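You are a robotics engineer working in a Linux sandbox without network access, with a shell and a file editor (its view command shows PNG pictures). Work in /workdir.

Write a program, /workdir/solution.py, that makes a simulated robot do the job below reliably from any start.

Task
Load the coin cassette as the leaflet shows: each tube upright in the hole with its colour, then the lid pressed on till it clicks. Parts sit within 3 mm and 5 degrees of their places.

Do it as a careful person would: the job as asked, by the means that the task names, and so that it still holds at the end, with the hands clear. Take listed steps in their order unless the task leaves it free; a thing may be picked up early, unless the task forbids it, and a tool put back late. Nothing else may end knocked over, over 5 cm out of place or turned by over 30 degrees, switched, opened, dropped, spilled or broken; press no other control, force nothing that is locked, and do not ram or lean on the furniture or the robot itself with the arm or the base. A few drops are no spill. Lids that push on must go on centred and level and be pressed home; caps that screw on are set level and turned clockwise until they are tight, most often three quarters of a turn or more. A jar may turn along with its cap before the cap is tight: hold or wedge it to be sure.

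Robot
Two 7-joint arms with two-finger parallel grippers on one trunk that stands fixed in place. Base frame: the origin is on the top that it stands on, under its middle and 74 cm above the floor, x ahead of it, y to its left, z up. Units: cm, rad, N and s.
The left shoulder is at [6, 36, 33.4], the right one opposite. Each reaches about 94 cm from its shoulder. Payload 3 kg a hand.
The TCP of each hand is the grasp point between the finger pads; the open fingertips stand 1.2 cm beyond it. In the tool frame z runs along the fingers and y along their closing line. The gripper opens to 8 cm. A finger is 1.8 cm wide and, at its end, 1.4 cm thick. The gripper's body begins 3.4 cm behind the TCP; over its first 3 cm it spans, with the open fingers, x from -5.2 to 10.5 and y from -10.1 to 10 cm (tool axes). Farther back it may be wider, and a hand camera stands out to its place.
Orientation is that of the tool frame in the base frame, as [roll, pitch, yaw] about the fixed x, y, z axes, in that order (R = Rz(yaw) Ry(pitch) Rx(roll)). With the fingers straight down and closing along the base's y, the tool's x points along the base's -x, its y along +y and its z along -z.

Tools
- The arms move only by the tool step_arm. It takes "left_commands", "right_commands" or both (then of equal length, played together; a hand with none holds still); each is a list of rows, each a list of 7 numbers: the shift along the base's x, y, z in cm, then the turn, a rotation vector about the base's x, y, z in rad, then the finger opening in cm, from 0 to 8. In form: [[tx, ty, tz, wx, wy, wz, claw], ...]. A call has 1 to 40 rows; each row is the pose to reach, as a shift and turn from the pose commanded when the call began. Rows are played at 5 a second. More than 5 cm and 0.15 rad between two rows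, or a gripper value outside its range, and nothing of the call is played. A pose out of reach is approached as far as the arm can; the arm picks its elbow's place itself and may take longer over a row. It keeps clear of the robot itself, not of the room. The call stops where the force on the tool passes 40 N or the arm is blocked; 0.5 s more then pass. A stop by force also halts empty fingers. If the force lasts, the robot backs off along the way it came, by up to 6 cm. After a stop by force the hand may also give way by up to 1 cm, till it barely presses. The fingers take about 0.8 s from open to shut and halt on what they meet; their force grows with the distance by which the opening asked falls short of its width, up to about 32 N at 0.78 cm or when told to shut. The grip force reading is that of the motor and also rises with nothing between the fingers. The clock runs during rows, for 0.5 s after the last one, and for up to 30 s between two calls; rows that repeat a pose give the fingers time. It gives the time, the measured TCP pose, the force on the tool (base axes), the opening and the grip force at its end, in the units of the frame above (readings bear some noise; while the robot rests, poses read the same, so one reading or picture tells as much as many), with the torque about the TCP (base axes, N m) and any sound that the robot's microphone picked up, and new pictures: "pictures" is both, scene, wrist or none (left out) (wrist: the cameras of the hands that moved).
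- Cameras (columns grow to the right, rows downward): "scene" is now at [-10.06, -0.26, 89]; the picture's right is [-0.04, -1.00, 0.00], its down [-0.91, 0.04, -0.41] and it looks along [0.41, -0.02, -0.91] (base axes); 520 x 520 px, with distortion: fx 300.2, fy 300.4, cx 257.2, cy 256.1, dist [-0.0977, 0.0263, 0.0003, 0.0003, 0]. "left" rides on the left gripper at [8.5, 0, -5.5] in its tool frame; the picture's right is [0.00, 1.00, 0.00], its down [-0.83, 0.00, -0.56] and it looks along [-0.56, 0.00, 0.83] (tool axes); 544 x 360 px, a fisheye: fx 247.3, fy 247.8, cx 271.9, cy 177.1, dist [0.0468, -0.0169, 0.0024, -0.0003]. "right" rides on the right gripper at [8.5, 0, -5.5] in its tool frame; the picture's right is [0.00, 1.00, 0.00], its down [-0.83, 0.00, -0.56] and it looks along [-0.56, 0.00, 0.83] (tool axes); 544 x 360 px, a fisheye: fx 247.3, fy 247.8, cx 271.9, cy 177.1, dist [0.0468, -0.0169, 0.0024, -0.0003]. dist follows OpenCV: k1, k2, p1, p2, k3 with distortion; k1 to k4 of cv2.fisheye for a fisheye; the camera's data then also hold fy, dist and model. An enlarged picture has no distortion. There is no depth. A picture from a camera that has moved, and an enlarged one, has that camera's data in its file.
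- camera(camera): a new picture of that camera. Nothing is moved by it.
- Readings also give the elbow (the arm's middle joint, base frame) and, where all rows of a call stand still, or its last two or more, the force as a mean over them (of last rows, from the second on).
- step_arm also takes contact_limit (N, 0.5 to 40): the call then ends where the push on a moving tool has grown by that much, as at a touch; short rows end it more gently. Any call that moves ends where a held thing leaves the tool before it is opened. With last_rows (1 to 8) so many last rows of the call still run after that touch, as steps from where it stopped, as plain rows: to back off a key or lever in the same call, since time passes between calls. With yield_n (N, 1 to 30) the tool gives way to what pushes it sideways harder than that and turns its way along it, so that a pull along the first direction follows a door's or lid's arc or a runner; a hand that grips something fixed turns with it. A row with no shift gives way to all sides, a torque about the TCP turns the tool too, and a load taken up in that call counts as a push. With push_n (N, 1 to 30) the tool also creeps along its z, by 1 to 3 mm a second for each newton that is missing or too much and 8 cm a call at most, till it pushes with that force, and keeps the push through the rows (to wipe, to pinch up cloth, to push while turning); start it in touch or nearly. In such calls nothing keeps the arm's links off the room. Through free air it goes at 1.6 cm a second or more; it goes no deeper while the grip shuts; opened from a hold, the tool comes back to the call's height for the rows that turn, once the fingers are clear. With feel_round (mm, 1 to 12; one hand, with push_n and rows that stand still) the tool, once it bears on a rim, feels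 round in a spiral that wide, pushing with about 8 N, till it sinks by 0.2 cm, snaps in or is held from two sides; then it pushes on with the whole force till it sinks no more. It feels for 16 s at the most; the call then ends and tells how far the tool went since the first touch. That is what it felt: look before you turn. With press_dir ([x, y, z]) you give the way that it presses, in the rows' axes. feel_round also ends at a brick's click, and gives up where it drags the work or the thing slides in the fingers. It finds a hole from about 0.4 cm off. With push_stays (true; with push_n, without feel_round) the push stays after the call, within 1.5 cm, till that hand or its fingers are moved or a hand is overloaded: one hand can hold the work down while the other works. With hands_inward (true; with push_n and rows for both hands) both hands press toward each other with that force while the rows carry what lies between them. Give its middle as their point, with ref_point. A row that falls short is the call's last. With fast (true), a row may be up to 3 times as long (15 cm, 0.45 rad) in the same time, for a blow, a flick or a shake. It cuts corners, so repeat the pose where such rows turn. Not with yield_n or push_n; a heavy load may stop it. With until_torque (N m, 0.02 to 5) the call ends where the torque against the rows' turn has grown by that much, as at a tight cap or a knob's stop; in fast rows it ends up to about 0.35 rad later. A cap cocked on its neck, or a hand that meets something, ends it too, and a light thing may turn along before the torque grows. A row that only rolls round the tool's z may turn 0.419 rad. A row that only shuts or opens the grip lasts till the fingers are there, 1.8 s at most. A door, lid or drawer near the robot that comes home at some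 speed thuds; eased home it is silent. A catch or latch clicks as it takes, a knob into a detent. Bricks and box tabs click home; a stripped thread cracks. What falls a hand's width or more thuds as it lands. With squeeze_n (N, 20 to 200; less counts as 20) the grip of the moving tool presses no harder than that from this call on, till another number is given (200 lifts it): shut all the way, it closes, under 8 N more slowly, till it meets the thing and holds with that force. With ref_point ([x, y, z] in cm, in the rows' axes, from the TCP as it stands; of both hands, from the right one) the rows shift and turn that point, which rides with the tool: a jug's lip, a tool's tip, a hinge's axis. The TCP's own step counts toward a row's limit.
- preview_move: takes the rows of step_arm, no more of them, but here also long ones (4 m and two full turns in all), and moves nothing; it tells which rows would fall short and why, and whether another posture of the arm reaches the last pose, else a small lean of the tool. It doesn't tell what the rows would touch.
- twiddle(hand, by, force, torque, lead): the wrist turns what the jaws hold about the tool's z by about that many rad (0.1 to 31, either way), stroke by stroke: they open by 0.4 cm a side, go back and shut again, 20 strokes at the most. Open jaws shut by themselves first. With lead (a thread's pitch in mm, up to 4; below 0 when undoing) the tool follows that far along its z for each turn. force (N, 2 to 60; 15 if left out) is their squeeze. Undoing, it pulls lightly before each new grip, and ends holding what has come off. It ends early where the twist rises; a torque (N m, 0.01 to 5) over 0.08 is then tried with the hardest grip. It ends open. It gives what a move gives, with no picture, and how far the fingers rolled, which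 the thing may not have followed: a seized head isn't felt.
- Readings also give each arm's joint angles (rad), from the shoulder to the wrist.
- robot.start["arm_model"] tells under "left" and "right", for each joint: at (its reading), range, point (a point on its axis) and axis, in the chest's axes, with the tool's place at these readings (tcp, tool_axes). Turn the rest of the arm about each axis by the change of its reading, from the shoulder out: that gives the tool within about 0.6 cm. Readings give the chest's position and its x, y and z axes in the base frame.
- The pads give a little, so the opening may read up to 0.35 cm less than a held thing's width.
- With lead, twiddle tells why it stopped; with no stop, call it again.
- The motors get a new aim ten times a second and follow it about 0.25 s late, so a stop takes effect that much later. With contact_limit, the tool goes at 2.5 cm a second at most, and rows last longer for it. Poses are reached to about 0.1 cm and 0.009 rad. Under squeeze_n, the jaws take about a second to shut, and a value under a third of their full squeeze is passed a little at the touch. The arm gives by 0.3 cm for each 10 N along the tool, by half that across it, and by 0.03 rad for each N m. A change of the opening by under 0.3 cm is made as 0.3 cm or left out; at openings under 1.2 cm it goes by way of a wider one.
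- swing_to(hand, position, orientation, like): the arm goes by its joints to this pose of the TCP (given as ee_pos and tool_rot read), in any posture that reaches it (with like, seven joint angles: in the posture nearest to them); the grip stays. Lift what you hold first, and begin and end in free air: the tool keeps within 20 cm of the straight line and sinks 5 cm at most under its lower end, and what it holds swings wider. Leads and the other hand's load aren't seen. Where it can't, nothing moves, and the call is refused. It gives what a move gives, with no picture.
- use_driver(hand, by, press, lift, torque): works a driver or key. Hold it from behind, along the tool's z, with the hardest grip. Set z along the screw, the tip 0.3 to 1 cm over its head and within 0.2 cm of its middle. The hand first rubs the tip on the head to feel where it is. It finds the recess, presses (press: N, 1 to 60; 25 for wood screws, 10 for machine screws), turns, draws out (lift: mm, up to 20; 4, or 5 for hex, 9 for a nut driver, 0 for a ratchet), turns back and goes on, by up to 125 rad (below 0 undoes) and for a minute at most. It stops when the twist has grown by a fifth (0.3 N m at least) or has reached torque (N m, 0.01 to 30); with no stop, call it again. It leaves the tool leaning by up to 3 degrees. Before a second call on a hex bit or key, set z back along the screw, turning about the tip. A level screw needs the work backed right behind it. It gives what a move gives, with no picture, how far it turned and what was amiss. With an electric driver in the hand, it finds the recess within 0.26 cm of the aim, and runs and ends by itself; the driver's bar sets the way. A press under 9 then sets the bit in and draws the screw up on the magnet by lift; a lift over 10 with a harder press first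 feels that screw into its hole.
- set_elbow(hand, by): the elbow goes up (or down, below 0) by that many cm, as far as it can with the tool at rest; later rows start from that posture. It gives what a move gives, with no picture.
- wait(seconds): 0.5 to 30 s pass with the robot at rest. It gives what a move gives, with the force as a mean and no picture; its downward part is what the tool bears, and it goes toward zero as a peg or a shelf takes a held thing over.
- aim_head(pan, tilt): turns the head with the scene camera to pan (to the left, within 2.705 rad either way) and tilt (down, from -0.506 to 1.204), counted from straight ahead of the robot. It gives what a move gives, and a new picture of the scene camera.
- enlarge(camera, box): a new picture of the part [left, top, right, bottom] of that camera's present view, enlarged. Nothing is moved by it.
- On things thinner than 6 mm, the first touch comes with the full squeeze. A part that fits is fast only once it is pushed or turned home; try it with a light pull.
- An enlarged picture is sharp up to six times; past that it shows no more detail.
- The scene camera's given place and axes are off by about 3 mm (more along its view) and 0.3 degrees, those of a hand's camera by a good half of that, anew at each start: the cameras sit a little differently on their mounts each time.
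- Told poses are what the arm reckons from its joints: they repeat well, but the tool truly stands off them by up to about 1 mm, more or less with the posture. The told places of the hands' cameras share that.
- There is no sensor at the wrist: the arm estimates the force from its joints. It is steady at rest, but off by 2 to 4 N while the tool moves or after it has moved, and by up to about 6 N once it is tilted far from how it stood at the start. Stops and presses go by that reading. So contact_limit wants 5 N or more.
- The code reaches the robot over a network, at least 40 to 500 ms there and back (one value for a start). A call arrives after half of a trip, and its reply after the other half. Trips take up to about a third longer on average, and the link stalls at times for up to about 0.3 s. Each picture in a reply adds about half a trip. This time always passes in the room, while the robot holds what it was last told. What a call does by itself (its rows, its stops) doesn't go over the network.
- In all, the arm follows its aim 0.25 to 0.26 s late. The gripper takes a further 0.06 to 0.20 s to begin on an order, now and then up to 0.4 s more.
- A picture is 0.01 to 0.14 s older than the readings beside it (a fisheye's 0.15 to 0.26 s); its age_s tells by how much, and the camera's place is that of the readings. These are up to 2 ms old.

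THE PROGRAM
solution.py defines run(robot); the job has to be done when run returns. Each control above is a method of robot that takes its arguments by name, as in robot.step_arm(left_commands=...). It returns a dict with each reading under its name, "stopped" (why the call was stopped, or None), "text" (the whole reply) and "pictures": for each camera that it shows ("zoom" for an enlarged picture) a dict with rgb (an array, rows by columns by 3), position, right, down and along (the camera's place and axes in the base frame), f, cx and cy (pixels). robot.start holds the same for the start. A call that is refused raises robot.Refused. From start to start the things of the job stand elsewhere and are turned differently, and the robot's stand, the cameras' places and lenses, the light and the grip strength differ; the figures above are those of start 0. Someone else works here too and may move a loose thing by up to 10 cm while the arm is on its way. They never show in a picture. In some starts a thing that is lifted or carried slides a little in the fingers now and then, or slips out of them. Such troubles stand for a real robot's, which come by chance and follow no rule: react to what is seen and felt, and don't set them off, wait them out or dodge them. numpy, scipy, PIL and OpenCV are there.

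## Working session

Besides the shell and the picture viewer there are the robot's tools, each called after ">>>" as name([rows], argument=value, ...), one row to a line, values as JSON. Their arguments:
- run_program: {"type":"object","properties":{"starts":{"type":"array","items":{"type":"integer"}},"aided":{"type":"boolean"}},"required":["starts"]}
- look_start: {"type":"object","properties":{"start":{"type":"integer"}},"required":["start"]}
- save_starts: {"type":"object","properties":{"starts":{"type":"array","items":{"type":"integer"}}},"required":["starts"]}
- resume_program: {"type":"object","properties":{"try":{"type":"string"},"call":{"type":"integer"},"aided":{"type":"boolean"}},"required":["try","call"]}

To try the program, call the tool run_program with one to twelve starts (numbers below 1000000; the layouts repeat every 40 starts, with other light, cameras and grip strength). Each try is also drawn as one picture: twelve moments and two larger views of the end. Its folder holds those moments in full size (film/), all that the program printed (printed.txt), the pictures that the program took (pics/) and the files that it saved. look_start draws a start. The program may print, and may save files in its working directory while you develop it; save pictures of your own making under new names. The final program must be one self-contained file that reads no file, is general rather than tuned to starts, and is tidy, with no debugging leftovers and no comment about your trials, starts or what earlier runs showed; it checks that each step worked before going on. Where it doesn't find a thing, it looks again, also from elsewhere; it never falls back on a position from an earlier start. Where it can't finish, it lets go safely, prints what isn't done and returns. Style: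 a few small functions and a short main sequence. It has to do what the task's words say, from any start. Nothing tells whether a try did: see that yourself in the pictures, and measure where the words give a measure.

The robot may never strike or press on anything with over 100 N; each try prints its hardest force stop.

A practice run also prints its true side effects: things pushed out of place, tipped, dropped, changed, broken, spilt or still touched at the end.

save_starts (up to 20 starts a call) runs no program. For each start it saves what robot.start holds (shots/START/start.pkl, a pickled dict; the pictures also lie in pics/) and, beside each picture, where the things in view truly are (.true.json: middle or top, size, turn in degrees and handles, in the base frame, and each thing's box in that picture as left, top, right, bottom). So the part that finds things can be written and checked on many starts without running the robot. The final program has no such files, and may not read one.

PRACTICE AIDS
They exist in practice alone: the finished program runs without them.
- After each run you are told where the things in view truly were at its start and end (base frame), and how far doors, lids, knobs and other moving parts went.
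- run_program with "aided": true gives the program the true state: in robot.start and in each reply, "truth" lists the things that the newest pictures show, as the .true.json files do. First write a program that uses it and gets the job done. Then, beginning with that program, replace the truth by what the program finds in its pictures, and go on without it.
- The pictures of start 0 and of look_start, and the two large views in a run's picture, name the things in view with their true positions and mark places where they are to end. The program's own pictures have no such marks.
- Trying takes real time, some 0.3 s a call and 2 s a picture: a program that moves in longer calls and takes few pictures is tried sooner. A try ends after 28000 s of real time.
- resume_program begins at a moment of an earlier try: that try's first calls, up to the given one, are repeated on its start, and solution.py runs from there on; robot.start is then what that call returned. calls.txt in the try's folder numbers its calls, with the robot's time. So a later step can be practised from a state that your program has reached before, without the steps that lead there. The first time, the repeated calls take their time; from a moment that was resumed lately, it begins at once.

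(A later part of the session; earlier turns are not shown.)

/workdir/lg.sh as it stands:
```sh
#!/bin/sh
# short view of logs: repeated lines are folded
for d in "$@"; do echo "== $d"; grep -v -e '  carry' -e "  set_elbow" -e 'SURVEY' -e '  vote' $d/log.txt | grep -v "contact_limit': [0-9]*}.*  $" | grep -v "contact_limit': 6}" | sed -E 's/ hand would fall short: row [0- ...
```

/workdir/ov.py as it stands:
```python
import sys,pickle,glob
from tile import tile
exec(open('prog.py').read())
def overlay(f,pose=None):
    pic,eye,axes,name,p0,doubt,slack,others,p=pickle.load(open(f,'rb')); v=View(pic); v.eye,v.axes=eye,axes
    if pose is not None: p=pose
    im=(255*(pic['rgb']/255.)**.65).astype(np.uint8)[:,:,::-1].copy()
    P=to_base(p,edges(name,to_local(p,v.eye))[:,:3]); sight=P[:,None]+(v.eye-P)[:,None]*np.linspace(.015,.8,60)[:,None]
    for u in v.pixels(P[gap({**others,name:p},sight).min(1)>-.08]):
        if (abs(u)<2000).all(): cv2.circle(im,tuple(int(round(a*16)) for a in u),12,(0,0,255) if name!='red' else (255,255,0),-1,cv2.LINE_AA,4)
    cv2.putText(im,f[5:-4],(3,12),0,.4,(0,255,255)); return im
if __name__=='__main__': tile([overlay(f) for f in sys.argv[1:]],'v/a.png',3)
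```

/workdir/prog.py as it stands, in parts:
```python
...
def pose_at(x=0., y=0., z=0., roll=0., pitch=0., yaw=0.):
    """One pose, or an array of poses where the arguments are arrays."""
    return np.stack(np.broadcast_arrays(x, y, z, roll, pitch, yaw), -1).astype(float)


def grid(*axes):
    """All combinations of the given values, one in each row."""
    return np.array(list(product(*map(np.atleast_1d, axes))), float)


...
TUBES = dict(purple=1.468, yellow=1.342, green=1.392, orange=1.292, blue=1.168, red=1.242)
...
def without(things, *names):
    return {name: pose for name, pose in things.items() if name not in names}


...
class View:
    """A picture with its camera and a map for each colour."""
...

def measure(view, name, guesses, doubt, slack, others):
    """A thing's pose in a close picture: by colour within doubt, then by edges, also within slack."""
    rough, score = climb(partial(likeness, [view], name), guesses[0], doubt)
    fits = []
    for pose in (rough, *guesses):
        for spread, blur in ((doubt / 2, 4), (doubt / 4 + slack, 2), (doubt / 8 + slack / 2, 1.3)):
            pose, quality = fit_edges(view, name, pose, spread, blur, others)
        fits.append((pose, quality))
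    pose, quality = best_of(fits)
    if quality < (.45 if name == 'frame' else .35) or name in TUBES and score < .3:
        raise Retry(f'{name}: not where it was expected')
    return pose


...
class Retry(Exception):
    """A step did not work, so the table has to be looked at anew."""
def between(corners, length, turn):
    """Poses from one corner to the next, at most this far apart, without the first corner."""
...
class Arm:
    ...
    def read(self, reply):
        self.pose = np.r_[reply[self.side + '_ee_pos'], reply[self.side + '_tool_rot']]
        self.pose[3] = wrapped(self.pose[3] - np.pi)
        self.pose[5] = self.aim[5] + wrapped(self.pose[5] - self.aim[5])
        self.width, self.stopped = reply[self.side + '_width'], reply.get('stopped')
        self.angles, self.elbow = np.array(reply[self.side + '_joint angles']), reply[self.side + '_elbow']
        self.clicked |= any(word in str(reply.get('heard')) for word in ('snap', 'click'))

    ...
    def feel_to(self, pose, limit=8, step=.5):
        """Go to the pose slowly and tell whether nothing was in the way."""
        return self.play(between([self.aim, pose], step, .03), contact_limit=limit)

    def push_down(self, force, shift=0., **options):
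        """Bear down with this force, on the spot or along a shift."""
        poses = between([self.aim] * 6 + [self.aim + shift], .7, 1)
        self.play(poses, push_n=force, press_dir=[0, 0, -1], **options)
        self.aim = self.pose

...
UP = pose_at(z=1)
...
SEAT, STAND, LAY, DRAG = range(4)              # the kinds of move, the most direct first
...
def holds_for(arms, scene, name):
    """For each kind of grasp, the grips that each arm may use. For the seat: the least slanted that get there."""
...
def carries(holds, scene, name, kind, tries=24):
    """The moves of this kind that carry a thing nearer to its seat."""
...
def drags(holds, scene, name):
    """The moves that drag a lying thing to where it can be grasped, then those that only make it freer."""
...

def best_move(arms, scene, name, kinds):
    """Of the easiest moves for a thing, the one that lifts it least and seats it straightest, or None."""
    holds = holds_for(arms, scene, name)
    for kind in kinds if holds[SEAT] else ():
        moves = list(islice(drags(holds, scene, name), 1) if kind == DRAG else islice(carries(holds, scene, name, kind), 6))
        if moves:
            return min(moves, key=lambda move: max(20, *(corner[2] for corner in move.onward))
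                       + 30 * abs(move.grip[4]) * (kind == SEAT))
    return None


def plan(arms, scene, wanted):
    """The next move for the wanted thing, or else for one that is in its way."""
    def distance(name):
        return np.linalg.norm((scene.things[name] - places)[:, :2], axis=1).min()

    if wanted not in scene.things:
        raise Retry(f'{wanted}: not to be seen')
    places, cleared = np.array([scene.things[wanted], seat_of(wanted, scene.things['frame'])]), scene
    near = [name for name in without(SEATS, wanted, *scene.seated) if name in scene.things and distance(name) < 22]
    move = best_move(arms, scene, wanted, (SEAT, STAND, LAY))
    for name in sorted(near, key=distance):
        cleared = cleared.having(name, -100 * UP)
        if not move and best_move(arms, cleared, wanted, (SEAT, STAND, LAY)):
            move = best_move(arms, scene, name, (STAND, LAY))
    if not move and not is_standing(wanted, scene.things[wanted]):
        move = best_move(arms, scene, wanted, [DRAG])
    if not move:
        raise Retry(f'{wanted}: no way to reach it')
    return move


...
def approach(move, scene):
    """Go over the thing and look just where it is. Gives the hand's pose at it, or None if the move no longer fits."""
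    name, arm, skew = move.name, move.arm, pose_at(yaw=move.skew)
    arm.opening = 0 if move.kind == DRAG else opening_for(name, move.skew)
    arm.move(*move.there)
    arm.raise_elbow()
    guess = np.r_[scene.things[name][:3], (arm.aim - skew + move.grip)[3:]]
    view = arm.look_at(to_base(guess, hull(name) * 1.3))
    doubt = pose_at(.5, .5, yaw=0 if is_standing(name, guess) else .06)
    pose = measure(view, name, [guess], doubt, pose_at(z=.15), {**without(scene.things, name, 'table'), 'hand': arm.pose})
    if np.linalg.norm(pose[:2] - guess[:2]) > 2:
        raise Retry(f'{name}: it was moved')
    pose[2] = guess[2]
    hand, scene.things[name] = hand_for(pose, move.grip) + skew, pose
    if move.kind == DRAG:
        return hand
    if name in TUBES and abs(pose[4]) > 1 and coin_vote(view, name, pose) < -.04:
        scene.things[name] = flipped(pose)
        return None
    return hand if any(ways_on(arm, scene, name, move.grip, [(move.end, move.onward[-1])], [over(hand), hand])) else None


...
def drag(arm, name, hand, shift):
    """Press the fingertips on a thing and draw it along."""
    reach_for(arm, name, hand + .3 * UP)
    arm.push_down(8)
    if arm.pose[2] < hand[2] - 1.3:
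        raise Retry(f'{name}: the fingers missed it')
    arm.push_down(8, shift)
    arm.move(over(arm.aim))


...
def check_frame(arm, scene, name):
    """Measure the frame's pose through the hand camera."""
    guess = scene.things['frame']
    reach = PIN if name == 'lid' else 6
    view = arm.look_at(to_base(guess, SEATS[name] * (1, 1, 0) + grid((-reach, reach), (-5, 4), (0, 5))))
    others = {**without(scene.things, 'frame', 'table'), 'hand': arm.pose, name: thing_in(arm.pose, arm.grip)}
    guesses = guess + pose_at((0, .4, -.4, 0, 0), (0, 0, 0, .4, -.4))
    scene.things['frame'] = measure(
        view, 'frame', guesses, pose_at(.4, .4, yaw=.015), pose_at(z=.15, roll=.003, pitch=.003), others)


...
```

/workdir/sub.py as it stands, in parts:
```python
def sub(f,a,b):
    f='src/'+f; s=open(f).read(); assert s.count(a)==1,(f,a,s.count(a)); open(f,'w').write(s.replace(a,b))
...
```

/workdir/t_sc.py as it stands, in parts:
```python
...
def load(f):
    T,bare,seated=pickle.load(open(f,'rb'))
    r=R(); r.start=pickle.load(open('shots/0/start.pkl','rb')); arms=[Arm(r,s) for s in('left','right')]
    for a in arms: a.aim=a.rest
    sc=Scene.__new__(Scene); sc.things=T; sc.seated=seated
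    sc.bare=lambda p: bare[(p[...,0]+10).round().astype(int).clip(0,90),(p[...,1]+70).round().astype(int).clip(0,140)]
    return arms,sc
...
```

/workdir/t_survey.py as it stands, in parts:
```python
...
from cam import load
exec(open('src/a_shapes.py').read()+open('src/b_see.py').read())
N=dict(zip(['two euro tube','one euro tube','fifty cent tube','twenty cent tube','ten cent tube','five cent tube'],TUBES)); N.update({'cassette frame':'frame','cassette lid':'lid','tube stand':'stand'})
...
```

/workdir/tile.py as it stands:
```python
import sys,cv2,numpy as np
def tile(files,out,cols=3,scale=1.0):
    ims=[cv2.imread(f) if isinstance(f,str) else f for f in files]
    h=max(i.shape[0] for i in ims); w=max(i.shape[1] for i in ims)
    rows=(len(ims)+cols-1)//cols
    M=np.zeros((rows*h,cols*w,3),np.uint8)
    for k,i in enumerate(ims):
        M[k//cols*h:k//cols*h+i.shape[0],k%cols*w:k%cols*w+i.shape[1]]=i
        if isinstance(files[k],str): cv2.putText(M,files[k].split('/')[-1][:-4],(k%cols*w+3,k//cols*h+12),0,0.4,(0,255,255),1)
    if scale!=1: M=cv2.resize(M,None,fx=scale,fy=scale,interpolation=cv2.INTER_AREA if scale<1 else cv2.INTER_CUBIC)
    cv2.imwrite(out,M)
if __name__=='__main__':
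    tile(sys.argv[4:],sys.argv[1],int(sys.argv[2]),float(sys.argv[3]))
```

```bash
cd /workdir && cat /tmp/c1.txt | cut -c1-200; for d in runs/031_*; do W=170 ./lg.sh $d | grep -v -e PLAN -e 'swing_to.*] $' -e ' more' -e 'fit lid.*col' -e END; done
```

```text
029_start69/views_442.pkl 4 16s  frame: [65.6  2.6  0. ]->[ 34.  -14.8   0. ] 3.5 purple: [30.5 -6.2  5.2]->[31.7 -5.6  6.4] inf yellow: [32.6 -9.3  5.2]->[32.8 -9.2  6.4] inf green: [ 33.9 -13.6   5.
029_start69/views_456.pkl 8 40s  green: [ 34.1 -16.2   6.5]->[ 33.9 -12.9   6.5] inf
029_start69/views_953.pkl 4 16s 
026_start7/views_507.pkl 4 15s  frame: [51.7 -7.   0. ]->[ 23.6 -16.8   0. ] 3.0 purple: [ 50.9 -16.5   6.5]->[ 33.  -18.3   6.5] inf yellow: [ 29.7 -15.9   5.2]->[ 29.2 -17.8   6.5] inf green: [ 25.7
026_start7/views_1088.pkl 4 15s  frame: [51.9 -3.5  0. ]->[ 24.5 -16.9   0. ] 3.2 purple: [ 51.1 -13.    6.5]->[ 33.9 -18.4   6.5] inf yellow: [51.2 -9.2  6.5]->[ 30.1 -17.9   6.5] inf green: [51.4 -5
027_start41/views_013.pkl 4 30s 
027_start42/views_013.pkl 4 51s 
027_start43/views_013.pkl 4 25s 
027_start49/views_013.pkl 4 23s 
027_start51/views_013.pkl 4 39s 
027_start52/views_013.pkl 4 29s 
028_start54/views_013.pkl 4 24s 
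028_start55/views_013.pkl 4 26s 
028_start56/views_013.pkl 4 45s 
028_start58/views_013.pkl 4 25s 
028_start59/views_013.pkl 4 32s 
028_start60/views_013.pkl 4 34s 
029_start61/views_013.pkl 4 36s 
029_start62/views_013.pkl 4 44s 
029_start63/views_013.pkl 4 41s 
029_start65/views_013.pkl 4 35s 
029_start67/views_013.pkl 4 23s 
029_start69/views_013.pkl 4 26s 
== runs/031_start103
[39] fit purple [24.489, -35.66, 5.25, 0.0, 0.0, 2.841] -> [24.378, -35.47, 5.429, 0.0, 0.0, 2.841] q [0.33, 0.74] col 0.57
[167] fit green [18.878, -39.255, 5.25, 0.0, 0.0, 2.546] -> [18.837, -38.962, 5.092, 0.0, 0.0, 2.546] q [0.62, 0.62] col -0.25
[372] fit frame [38.453, -12.129, 0.0, 0.0, 0.0, 5.062] -> [38.754, -12.117, 0.175, 0.002, -0.002, 5.058] q [0.55, 0.55, 0.54, 0.55, 0.55, 0.56] col 0.92
[378] step left {'push_n': 10, 'press_dir': [0, 0, -1], 'feel_round': 3} [39.08, -12.14, 13.49] F [1.0, 0.3, -0.2] w 4.18 it sank and bears again, or is held from two sid
[379] step left {'contact_limit': 22} [39.06, -12.11, 13.35] F [1.0, -1.0, 1.0] w 4.18 the force on the tool changed by as much as was asked; the snap
== runs/031_start109
[41] fit purple [12.193, -22.507, 5.25, 0.0, 0.0, 3.993] -> [11.695, -22.575, 5.051, 0.0, 0.0, 3.993] q [0.58, 0.61] col -0.08
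[90] fit frame [33.923, -15.268, 0.0, 0.0, 0.0, 4.989] -> [33.842, -15.212, -0.13, 0.003, -0.002, 4.993] q [0.63, 0.63, 0.63, 0.63, 0.63, 0.63] col 0.39
[243] preview right would meet the robot's body; short by 0.6 cm and 0.0 rad
[255] fit blue [18.231, -35.903, 5.95, 0.0, 0.0, 2.929] -> [18.168, -35.383, 6.249, 0.0, 0.0, 2.929] q [0.38, 0.8] col 0.22
[331] fit red [36.992, 9.941, 5.95, 0.0, 0.0, 2.224] -> [36.885, 10.259, 5.888, 0.0, 0.0, 2.224] q [0.48, 0.48] col 0.69
[341] fit frame [33.91, -15.276, 0.0, 0.0, 0.0, 4.981] -> [33.856, -15.265, -0.325, -0.002, 0.001, 4.983] q [0.61, 0.61, 0.61, 0.61, 0.6, 0.61] col 0.40
[380] fit frame [33.915, -15.304, 0.0, 0.0, 0.0, 4.982] -> [33.726, -14.703, -0.425, -0.001, -0.002, 4.984] q [0.57, 0.58, 0.57, 0.57, 0.57, 0.59] col 0.38
[386] step left {'contact_limit': 22} [34.08, -14.57, 13.42] F [0.8, 0.3, 0.5] w 4.16 the force on the tool changed by as much as was asked; the snap
== runs/031_start59
[135] step right {} [21.96, 23.99, 41.08] F [-2.6, 1.4, 5.3] w 0.0 the held thing left the tool
[135] RETRY the held thing left the tool
[159] preview right would meet the other arm; short by 1.2 cm and 0.017 rad
[214] preview right would meet the other arm; short by 3.3 cm and 0.052 rad
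[302] step right {} [36.77, -20.85, 18.04] F [-0.4, 1.1, -1.8] w 0.0 the held thing left the tool
[302] RETRY the held thing left the tool
[423] fit blue [32.562, -28.034, 5.95, 0.0, 0.0, -0.846] -> [32.42, -28.267, 5.813, 0.0, 0.0, -0.846] q [0.48, 0.69] col 0.70
[471] step right {} [34.65, 18.56, 15.03] F [1.8, 1.0, -2.5] w 0.0 the held thing left the tool
[471] RETRY the held thing left the tool
[517] fit frame [25.686, -7.394, 0.0, 0.0, 0.0, 4.735] -> [25.614, -7.615, -0.327, -0.001, 0.002, 4.736] q [0.58, 0.58, 0.56, 0.58, 0.58, 0.58] col 0.40
[557] step right {'push_n': 8, 'press_dir': [0, 0, -1]} [14.0, 3.16, 3.11] F [-2.6, 0.1, 1.7] w 0.0 the force on the tool passed its limit at 40 N (the reading 
[558] step right {'push_n': 8, 'press_dir': [0, 0, -1]} [13.69, 18.15, 3.11] F [-2.5, -0.1, 8.1] w 0.02 
[560] preview right would meet the other arm; short by 20.7 cm and 0.0 rad
[595] preview right would meet the other arm; short by 2.7 cm and 0.524 rad
[616] step right {'contact_limit': 15} [34.95, 36.0, 11.6] F [0.6, 1.7, -2.0] w 0.98 the held thing left the tool
[616] RETRY the held thing left the tool
[656] step left {} [14.17, -7.7, 18.94] F [1.2, -0.9, 1.1] w 1.1 the held thing left the tool
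[656] RETRY the held thing left the tool
[739] step left {'contact_limit': 22} [26.02, -7.71, 13.36] F [-0.4, -1.4, 0.9] w 4.18 the force on the tool changed by as much as was asked; the snap
== runs/031_start80
[105] preview right would meet the robot's body; short by 2.5 cm and 0.0 rad
[127] fit green [12.13, -24.899, 5.25, 0.0, 0.0, 4.584] -> [12.053, -25.421, 5.173, 0.0, 0.0, 4.584] q [0.65, 0.65] col -0.02
[128] preview right would meet the robot's body; short by 0.5 cm and 0.0 rad
[236] fit orange [42.949, 24.083, 5.95, 0.0, 0.0, 1.6] -> [42.692, 23.247, 5.726, 0.0, 0.0, 1.6] q [0.68, 0.68] col 0.40
[372] step left {'push_n': 10, 'press_dir': [0, 0, -1], 'feel_round': 3} [40.46, -0.91, 13.47] F [5.3, -2.9, 2.1] w 4.15 
[373] step left {'contact_limit': 22} [40.52, -0.94, 13.35] F [3.6, -5.6, -1.7] w 4.15 the force on the tool changed by as much as was asked; the snap
== runs/031_start93
[186] step right {} [19.69, 21.62, 12.03] F [1.5, 1.4, -0.7] w 0.0 the held thing left the tool
[186] RETRY the held thing left the tool
[267] preview right would meet the robot's body; short by 5.2 cm and 0.297 rad
[282] fit green [10.407, -24.525, 5.25, 0.0, 0.0, 4.125] -> [10.167, -24.085, 5.044, 0.0, 0.0, 4.125] q [0.35, 0.6] col 0.07
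[290] RETRY the right hand fell short
[301] preview right would meet the other arm; short by 4.0 cm and 0.0 rad
[431] step left {} [30.91, -26.22, 15.06] F [0.9, 1.9, -1.3] w 0.0 the held thing left the tool
[431] RETRY the held thing left the tool
[515] step right {} [31.97, 7.98, 14.95] F [1.9, 2.4, -0.3] w 0.0 the held thing left the tool
[515] RETRY the held thing left the tool
[653] step left {'contact_limit': 22} [41.61, -1.38, 13.6] F [0.1, 1.1, -1.0] w 4.13 the force on the tool changed by as much as was asked; the snap
== runs/031_start97
[79] fit yellow [22.762, 28.667, 5.25, 0.0, 0.0, 3.033] -> [23.362, 28.975, 5.283, 0.0, 0.0, 3.033] q [0.37, 0.35] col 0.47
[152] preview right would meet the robot's body; short by 1.6 cm and 0.0 rad
[336] fit frame [45.613, 2.752, 0.0, 0.0, 0.0, 1.476] -> [45.416, 2.821, -0.049, 0.002, 0.002, 1.485] q [0.41, 0.6, 0.6, 0.6, 0.6, 0.6] col 0.19
[370] RETRY lid: something is in the way of the fingers
[422] step left {'contact_limit': 22} [45.12, 2.62, 13.35] F [0.3, -1.4, -0.9] w 4.16 the force on the tool changed by as much as was asked; the snap
```

```bash
cd /workdir && export OMP_NUM_THREADS=1; python ov.py runs/031_start97/fit_079_yellow.pkl runs/031_start109/fit_331_red.pkl runs/031_start103/fit_167_green.pkl runs/031_start109/fit_041_purple.pkl runs/031_start109/fit_380_frame.pkl $(ls runs/031_start59/fit_55*_lid.pkl); awk -F'[][ ]' '($2>=100 && $2<=136)||($2>=545 && $2<=560)' runs/031_start59/log.txt | grep -v -e SURVEY -e vote| sed -E 's/ +/ /g' | cut -c1-330;  awk -F'[][ ]' '($2>=275 && $2<=325)' runs/031_start93/log.txt | grep -v -e SURVEY -e vote| sed -E 's/ +/ /g' | cut -c1-330; grep -ho 'top [0-9]* [A-Z]*' runs/02[6-9]*/log.txt runs/03*/log.txt | sort | uniq -c | sort -k3n
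```

```text
[123 324s] PLAN green right there [ 30. -66. 42. 0. 0.15 4.71] [22. -8. 42. 0. 0.55 6. ] [ 14.94 -26.41 18. 0. 0.96 7.29] [ 14.94 -26.41 14.25 0. 0.96 7.29] grip [ 2.58 -0. -2.42 0. -0.96 0. ] top 32 STAND [ 51. -36. 4.19]
[123 324s] carry [ 14.94 -26.41 18. 0. 0.96 7.29] [22. 8. 32. 0. 0.96 5.74] [ 50.75 -36.43 32. 0. 0.96 4.19] [ 50.75 -36.43 14.75 0. 0.96 4.19]
[127 330s] set_elbow right 1.1 [3.09, -30.31, 65.41] [0.2, -0.2, 0.8, 2.9, 0.1, 1.3, -3.3] 
[128 332s] fit green [14.669, -26.831, 5.25, 0.0, 0.0, 7.285] -> [14.557, -27.152, 5.095, 0.0, 0.0, 7.285] q [0.85, 0.86] col 0.78
[131 338s] step right {'contact_limit': 8} [14.85, -26.73, 8.78] F [1.2, -0.6, 2.0] w 5.15 
[135 349s] step right {} [21.96, 23.99, 41.08] F [-2.6, 1.4, 5.3] w 0.0 stopped in row 22 (right hand): the held thing left the tool; the commanded pose is now th thud
[135 349s] RETRY stopped in row 22 (right hand): the held thing left the tool; the commanded pose is now the measured one
[549 1301s] PLAN lid right there [ 30. -66. 42. 0. 0.15 4.71] [ 22. -24. 42. 0. -0.17 3.67] [14.11 3.27 18. 0. -0.5 2.62] [14.11 3.27 14. 0. -0.5 2.62] grip [-7.42 8.75 1. 0. 0.5 -1.02] top 14 DRAG [15.38 7.19 1.6 ]
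[549 1301s] carry [14.11 3.27 3.48 0. -0.5 2.62] [13.7 18.26 3.48 0. -0.5 2.62] [13.7 18.26 14. 0. -0.5 2.62]
[553 1306s] set_elbow right 17.1 [3.62, -27.59, 64.9] [-0.1, -0.2, 1.4, 2.7, 1.1, 0.7, 0.8] 
[554 1308s] fit lid [15.787, -7.805, 0.8, 0.0, 0.0, 1.598] -> [15.734, -7.9, 0.643, 0.0, 0.0, 1.603] q [0.82, 0.82] col 0.80
[556 1312s] step right {'contact_limit': 8} [14.03, 3.2, 3.72] F [-1.4, 0.7, 0.8] w 0.0 
[557 1313s] step right {'push_n': 8, 'press_dir': [0, 0, -1]} [14.0, 3.16, 3.11] F [-2.6, 0.1, 1.7] w 0.0 stopped in row 6 (right hand): the force on the tool passed its limit at 40 N (the reading 
[558 1319s] step right {'push_n': 8, 'press_dir': [0, 0, -1]} [13.69, 18.15, 3.11] F [-2.5, -0.1, 8.1] w 0.02 
[560 1321s] preview right hand would fall short: row 1, 2 (row 1: the arm would meet the other arm; short by 20.7 cm and 0.0 rad; another posture of the arm reaches the last pose)
[277 636s] PLAN green right there [ 30. -66. 42. 0. 0.15 4.71] [ 32. -24. 42. 0. -0.58 4.42] [ 10.41 -24.52 18. 0. -1.31 4.13] [ 10.41 -24.52 14. 0. -1.31 4.13] grip [-2.66 0. -0.71 0. 1.31 0. ] top 14 STAND [18. 6. 4.19]
[277 636s] carry [ 10.41 -24.52 12. 0. -1.31 4.13] [18. 6. 14. 0. -1.31 4.19] [18. 6. 14. 0. -1.31 4.19]
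[281 641s] set_elbow right 12.4 [7.39, -21.99, 62.89] [-1.2, -0.2, 2.4, 2.8, 0.2, 1.6, -0.1] 
[282 643s] fit green [10.407, -24.525, 5.25, 0.0, 0.0, 4.125] -> [10.167, -24.085, 5.044, 0.0, 0.0, 4.125] q [0.35, 0.6] col 0.07
[285 648s] step right {'contact_limit': 8} [10.13, -24.07, 7.95] F [2.2, 3.5, 0.6] w 5.15 
[290 655s] RETRY the right hand fell short
[294 660s] step right {'contact_limit': 15} [18.08, 6.07, 14.03] F [1.6, 3.6, -3.5] w 2.72 
[296 666s] step right {'contact_limit': 6} [18.02, 6.02, 7.96] F [2.0, 4.1, -1.1] w 2.72 stopped in row 18 (right hand): the force on the tool changed by as much as was asked; the 
[301 670s] preview right hand would fall short: row 1 (row 1: the arm would meet the other arm; short by 4.0 cm and 0.0 rad; another posture of the arm reaches the last pose)
[302 670s] preview right hand would fall short: row 1 (row 1: the arm would meet the other arm; short by 4.0 cm and 0.0 rad; another posture of the arm reaches the last pose)
[303 671s] preview right hand would fall short: row 1, 2 (row 1: the arm would meet the other arm; short by 18.0 cm and 0.0 rad; another posture of the arm reaches the last pose)
[304 671s] preview right hand would fall short: row 1, 2 (row 1: the arm would meet the other arm; short by 18.0 cm and 0.0 rad; another posture of the arm reaches the last pose)
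[311 678s] set_elbow right 20 [-13.08, -49.01, 56.5] [-2.8, 0.9, 2.2, 2.3, -0.5, 1.6, -1.9] 
[312 681s] swing_to right 0 [4.3, -29.31, 65.3] [-1.4, -0.5, -0.0, 2.3, 0.1, 1.4, -2.5] 
[313 682s] swing_to right 0 [1.21, -30.7, 65.3] [-0.9, -0.5, -0.0, 2.3, 0.1, 1.4, -2.5] 
      3 top 8 LAY
      6 top 8 STAND
      2 top 12 LAY
      2 top 12 STAND
      2 top 14 DRAG
     32 top 14 STAND
      4 top 15 LAY
     16 top 15 STAND
    155 top 15 SEAT
      2 top 18 LAY
     15 top 18 STAND
     28 top 18 SEAT
     35 top 19 SEAT
      6 top 22 SEAT
      1 top 23 LAY
     10 top 23 SEAT
     17 top 23 STAND
      1 top 32 SEAT
      3 top 32 STAND
```

View /workdir/v/a.png

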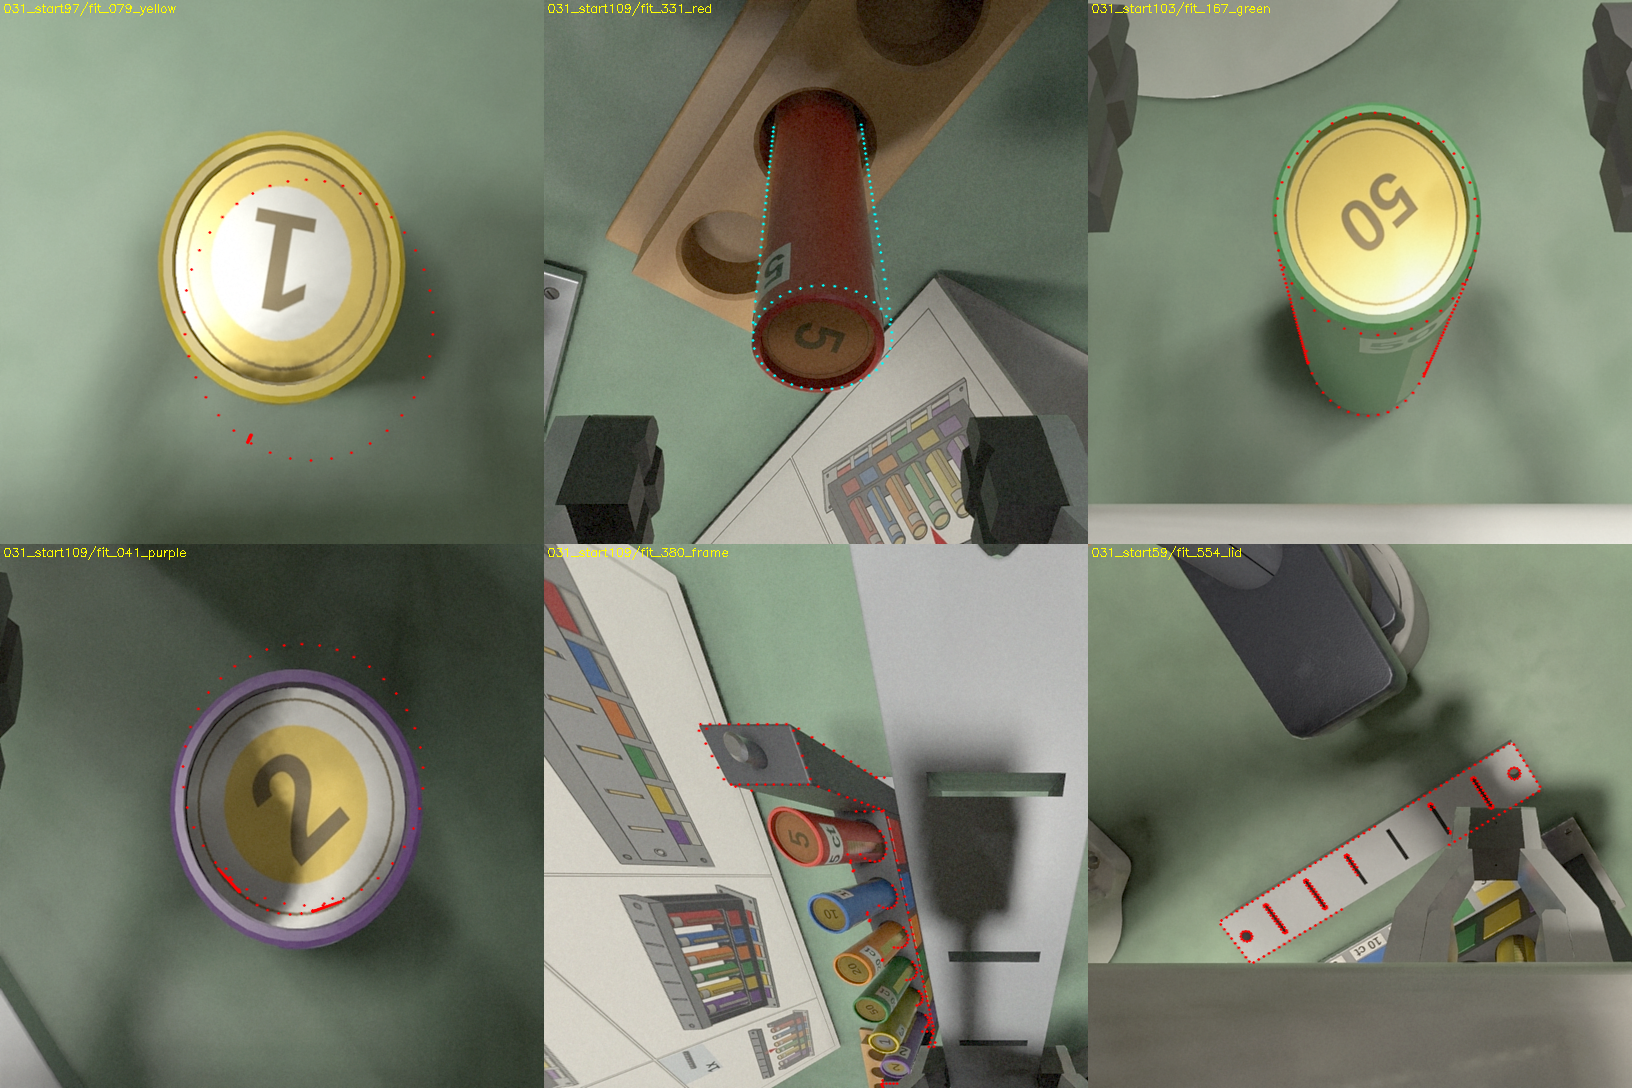

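```bash
cd /workdir && cat > e.py <<'E'
from sub import *
sub('b_see.py',"""def measure(view""",'''def around(pose):
    """The pose and some close by, as guesses."""
    return pose + pose_at(*grid((0, -.4, .4), (0, -.4, .4)).T)


def measure(view''')
sub('b_see.py',"""    if quality < (.45 if name == 'frame' else .35) or name in TUBES and score < .3:""",
"""    if quality < (.6 if name in TUBES and score < .3 else .45 if name == 'frame' else .38):""")
sub('f_steps.py',"""    guesses = guess + pose_at((0, .4, -.4, 0, 0), (0, 0, 0, .4, -.4))
""","")
sub('f_steps.py',"view, 'frame', guesses, pose_at","view, 'frame', around(guess), pose_at")
sub('f_steps.py',"""    pose = measure(view, name, [guess], doubt, pose_at(z=.15), {**without(scene.things, name, 'table'), 'hand': arm.pose})
""","""    others = {**without(scene.things, name, 'table'), 'hand': arm.pose}
    pose = measure(view, name, around(guess), doubt, pose_at(z=.15), others)
""")
sub('f_steps.py',"""    arm.push_down(8)
    if arm.pose[2] < hand[2] - 1.3:
        raise Retry(f'{name}: the fingers missed it')
    arm.push_down(8, shift)""","""    if arm.feel_to(hand - 1.3 * UP, 6, .1):
        raise Retry(f'{name}: the fingers missed it')
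    arm.push_down(8)
    arm.push_down(8, shift)""")
between('e_plan.py','def best_move','def plan','''def drawback(move):
    """How much higher than usual a move lifts the thing, and how slanted it seats it."""
    return max(0, *(corner[2] - 20 for corner in move.onward)) + 30 * abs(move.grip[4]) * (move.kind == SEAT)


def best_move(arms, scene, name, kinds):
    """Of the easiest moves for a thing, the one with the least drawback, or None."""
    holds, best = holds_for(arms, scene, name), None
    for kind in kinds if holds[SEAT] else ():
        for move in islice(drags(holds, scene, name) if kind == DRAG else carries(holds, scene, name, kind), 20):
            best = min(best or move, move, key=drawback)
            if drawback(best) < .1:
                break
        if best:
            break
    return best


''')
E
python e.py && ./build.sh && export OMP_NUM_THREADS=1; cat > t_refit.py <<'E'
# refit the saved approach pictures, also with a guess that is wrong by some cm
import sys,pickle,glob,time
exec(open('prog.py').read())
np.set_printoptions(precision=2,suppress=True,linewidth=200)
_b=best_of; Q=[0]
def best_of(f):
    r=_b(f); Q[0]=r[1]; return r
rng=np.random.default_rng(0)
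for f in sys.argv[1:]:
    pic,eye,axes,name,p0,doubt,slack,others,p=pickle.load(open(f,'rb')); v=View(pic)
    if len(others)<2: continue
    s=f[5:-4]; t=time.time(); a=rng.random()*6.28
    for g in (p0,p0+rng.uniform(2.5,5)*pose_at(np.cos(a),np.sin(a))):
        try: r=measure(v,name,around(g),doubt,slack,others); s+=f' | ok q {Q[0]:.2f} d {np.linalg.norm((r-p)[:2]):.2f}'
        except Retry: s+=f' | NO q {Q[0]:.2f} d -'
    print(s,f'{time.time()-t:.0f}s',flush=True)
E
(timeout 560 python t_refit.py runs/031_start{59,80,109}/fit_*.pkl > /tmp/r1.txt &); timeout 560 python t_refit.py runs/031_start{97,103,93}/fit_*.pkl > /tmp/r2.txt; cat /tmp/r?.txt | awk '$3=="NO" || $5<.58 || $7>.15 || ($9=="ok" && $13>.3)'; cat /tmp/r?.txt | wc -l
```

```text
1206 prog.py
031_start59/fit_128_green | ok q 0.86 d 0.01 | ok q 0.60 d 4.15 4s
031_start59/fit_190_green | ok q 0.67 d 0.48 | ok q 0.65 d 0.00 4s
031_start59/fit_337_green | ok q 0.69 d 0.00 | ok q 0.43 d 4.79 5s
031_start59/fit_346_frame | ok q 0.68 d 0.00 | ok q 0.60 d 3.79 10s
031_start59/fit_389_frame | ok q 0.62 d 0.00 | ok q 0.51 d 3.85 8s
031_start59/fit_423_blue | ok q 0.69 d 0.00 | ok q 0.48 d 0.76 4s
031_start59/fit_648_lid | ok q 0.86 d 0.00 | ok q 0.82 d 3.80 7s
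031_start59/fit_691_lid | ok q 0.84 d 0.00 | ok q 0.47 d 1.79 7s
031_start59/fit_723_lid | ok q 0.87 d 0.00 | ok q 0.70 d 3.78 9s
031_start80/fit_236_orange | ok q 0.68 d 0.00 | ok q 0.48 d 4.53 4s
031_start80/fit_246_frame | ok q 0.65 d 0.00 | ok q 0.55 d 3.76 9s
031_start80/fit_286_frame | ok q 0.63 d 0.00 | ok q 0.53 d 3.76 9s
031_start80/fit_316_red | ok q 0.68 d 0.00 | ok q 0.40 d 4.04 4s
031_start80/fit_326_frame | ok q 0.56 d 0.00 | NO q 0.36 d - 8s
031_start109/fit_331_red | ok q 0.70 d 0.50 | NO q 0.38 d - 4s
031_start97/fit_079_yellow | ok q 0.42 d 1.17 | NO q 0.00 d - 2s
031_start97/fit_117_yellow | ok q 0.77 d 0.00 | ok q 0.46 d 2.45 5s
031_start97/fit_218_frame | ok q 0.68 d 0.02 | ok q 0.55 d 3.70 9s
031_start97/fit_258_frame | ok q 0.70 d 0.00 | ok q 0.47 d 2.65 9s
031_start97/fit_416_frame | ok q 0.63 d 0.01 | ok q 0.45 d 3.38 9s
031_start103/fit_039_purple | ok q 0.76 d 0.00 | ok q 0.51 d 3.19 4s
031_start103/fit_075_purple | ok q 0.72 d 0.00 | ok q 0.42 d 3.77 5s
031_start103/fit_253_frame | ok q 0.69 d 0.01 | ok q 0.46 d 3.03 10s
031_start103/fit_363_lid | ok q 0.85 d 0.00 | ok q 0.80 d 3.80 7s
031_start93/fit_051_purple | ok q 0.64 d 0.00 | ok q 0.45 d 1.27 5s
031_start93/fit_180_yellow | ok q 0.77 d 0.00 | ok q 0.41 d 3.27 4s
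031_start93/fit_382_orange | ok q 0.73 d 0.00 | ok q 0.42 d 1.29 4s
031_start93/fit_638_lid | ok q 0.87 d 0.00 | ok q 0.50 d 1.71 7s
106
```

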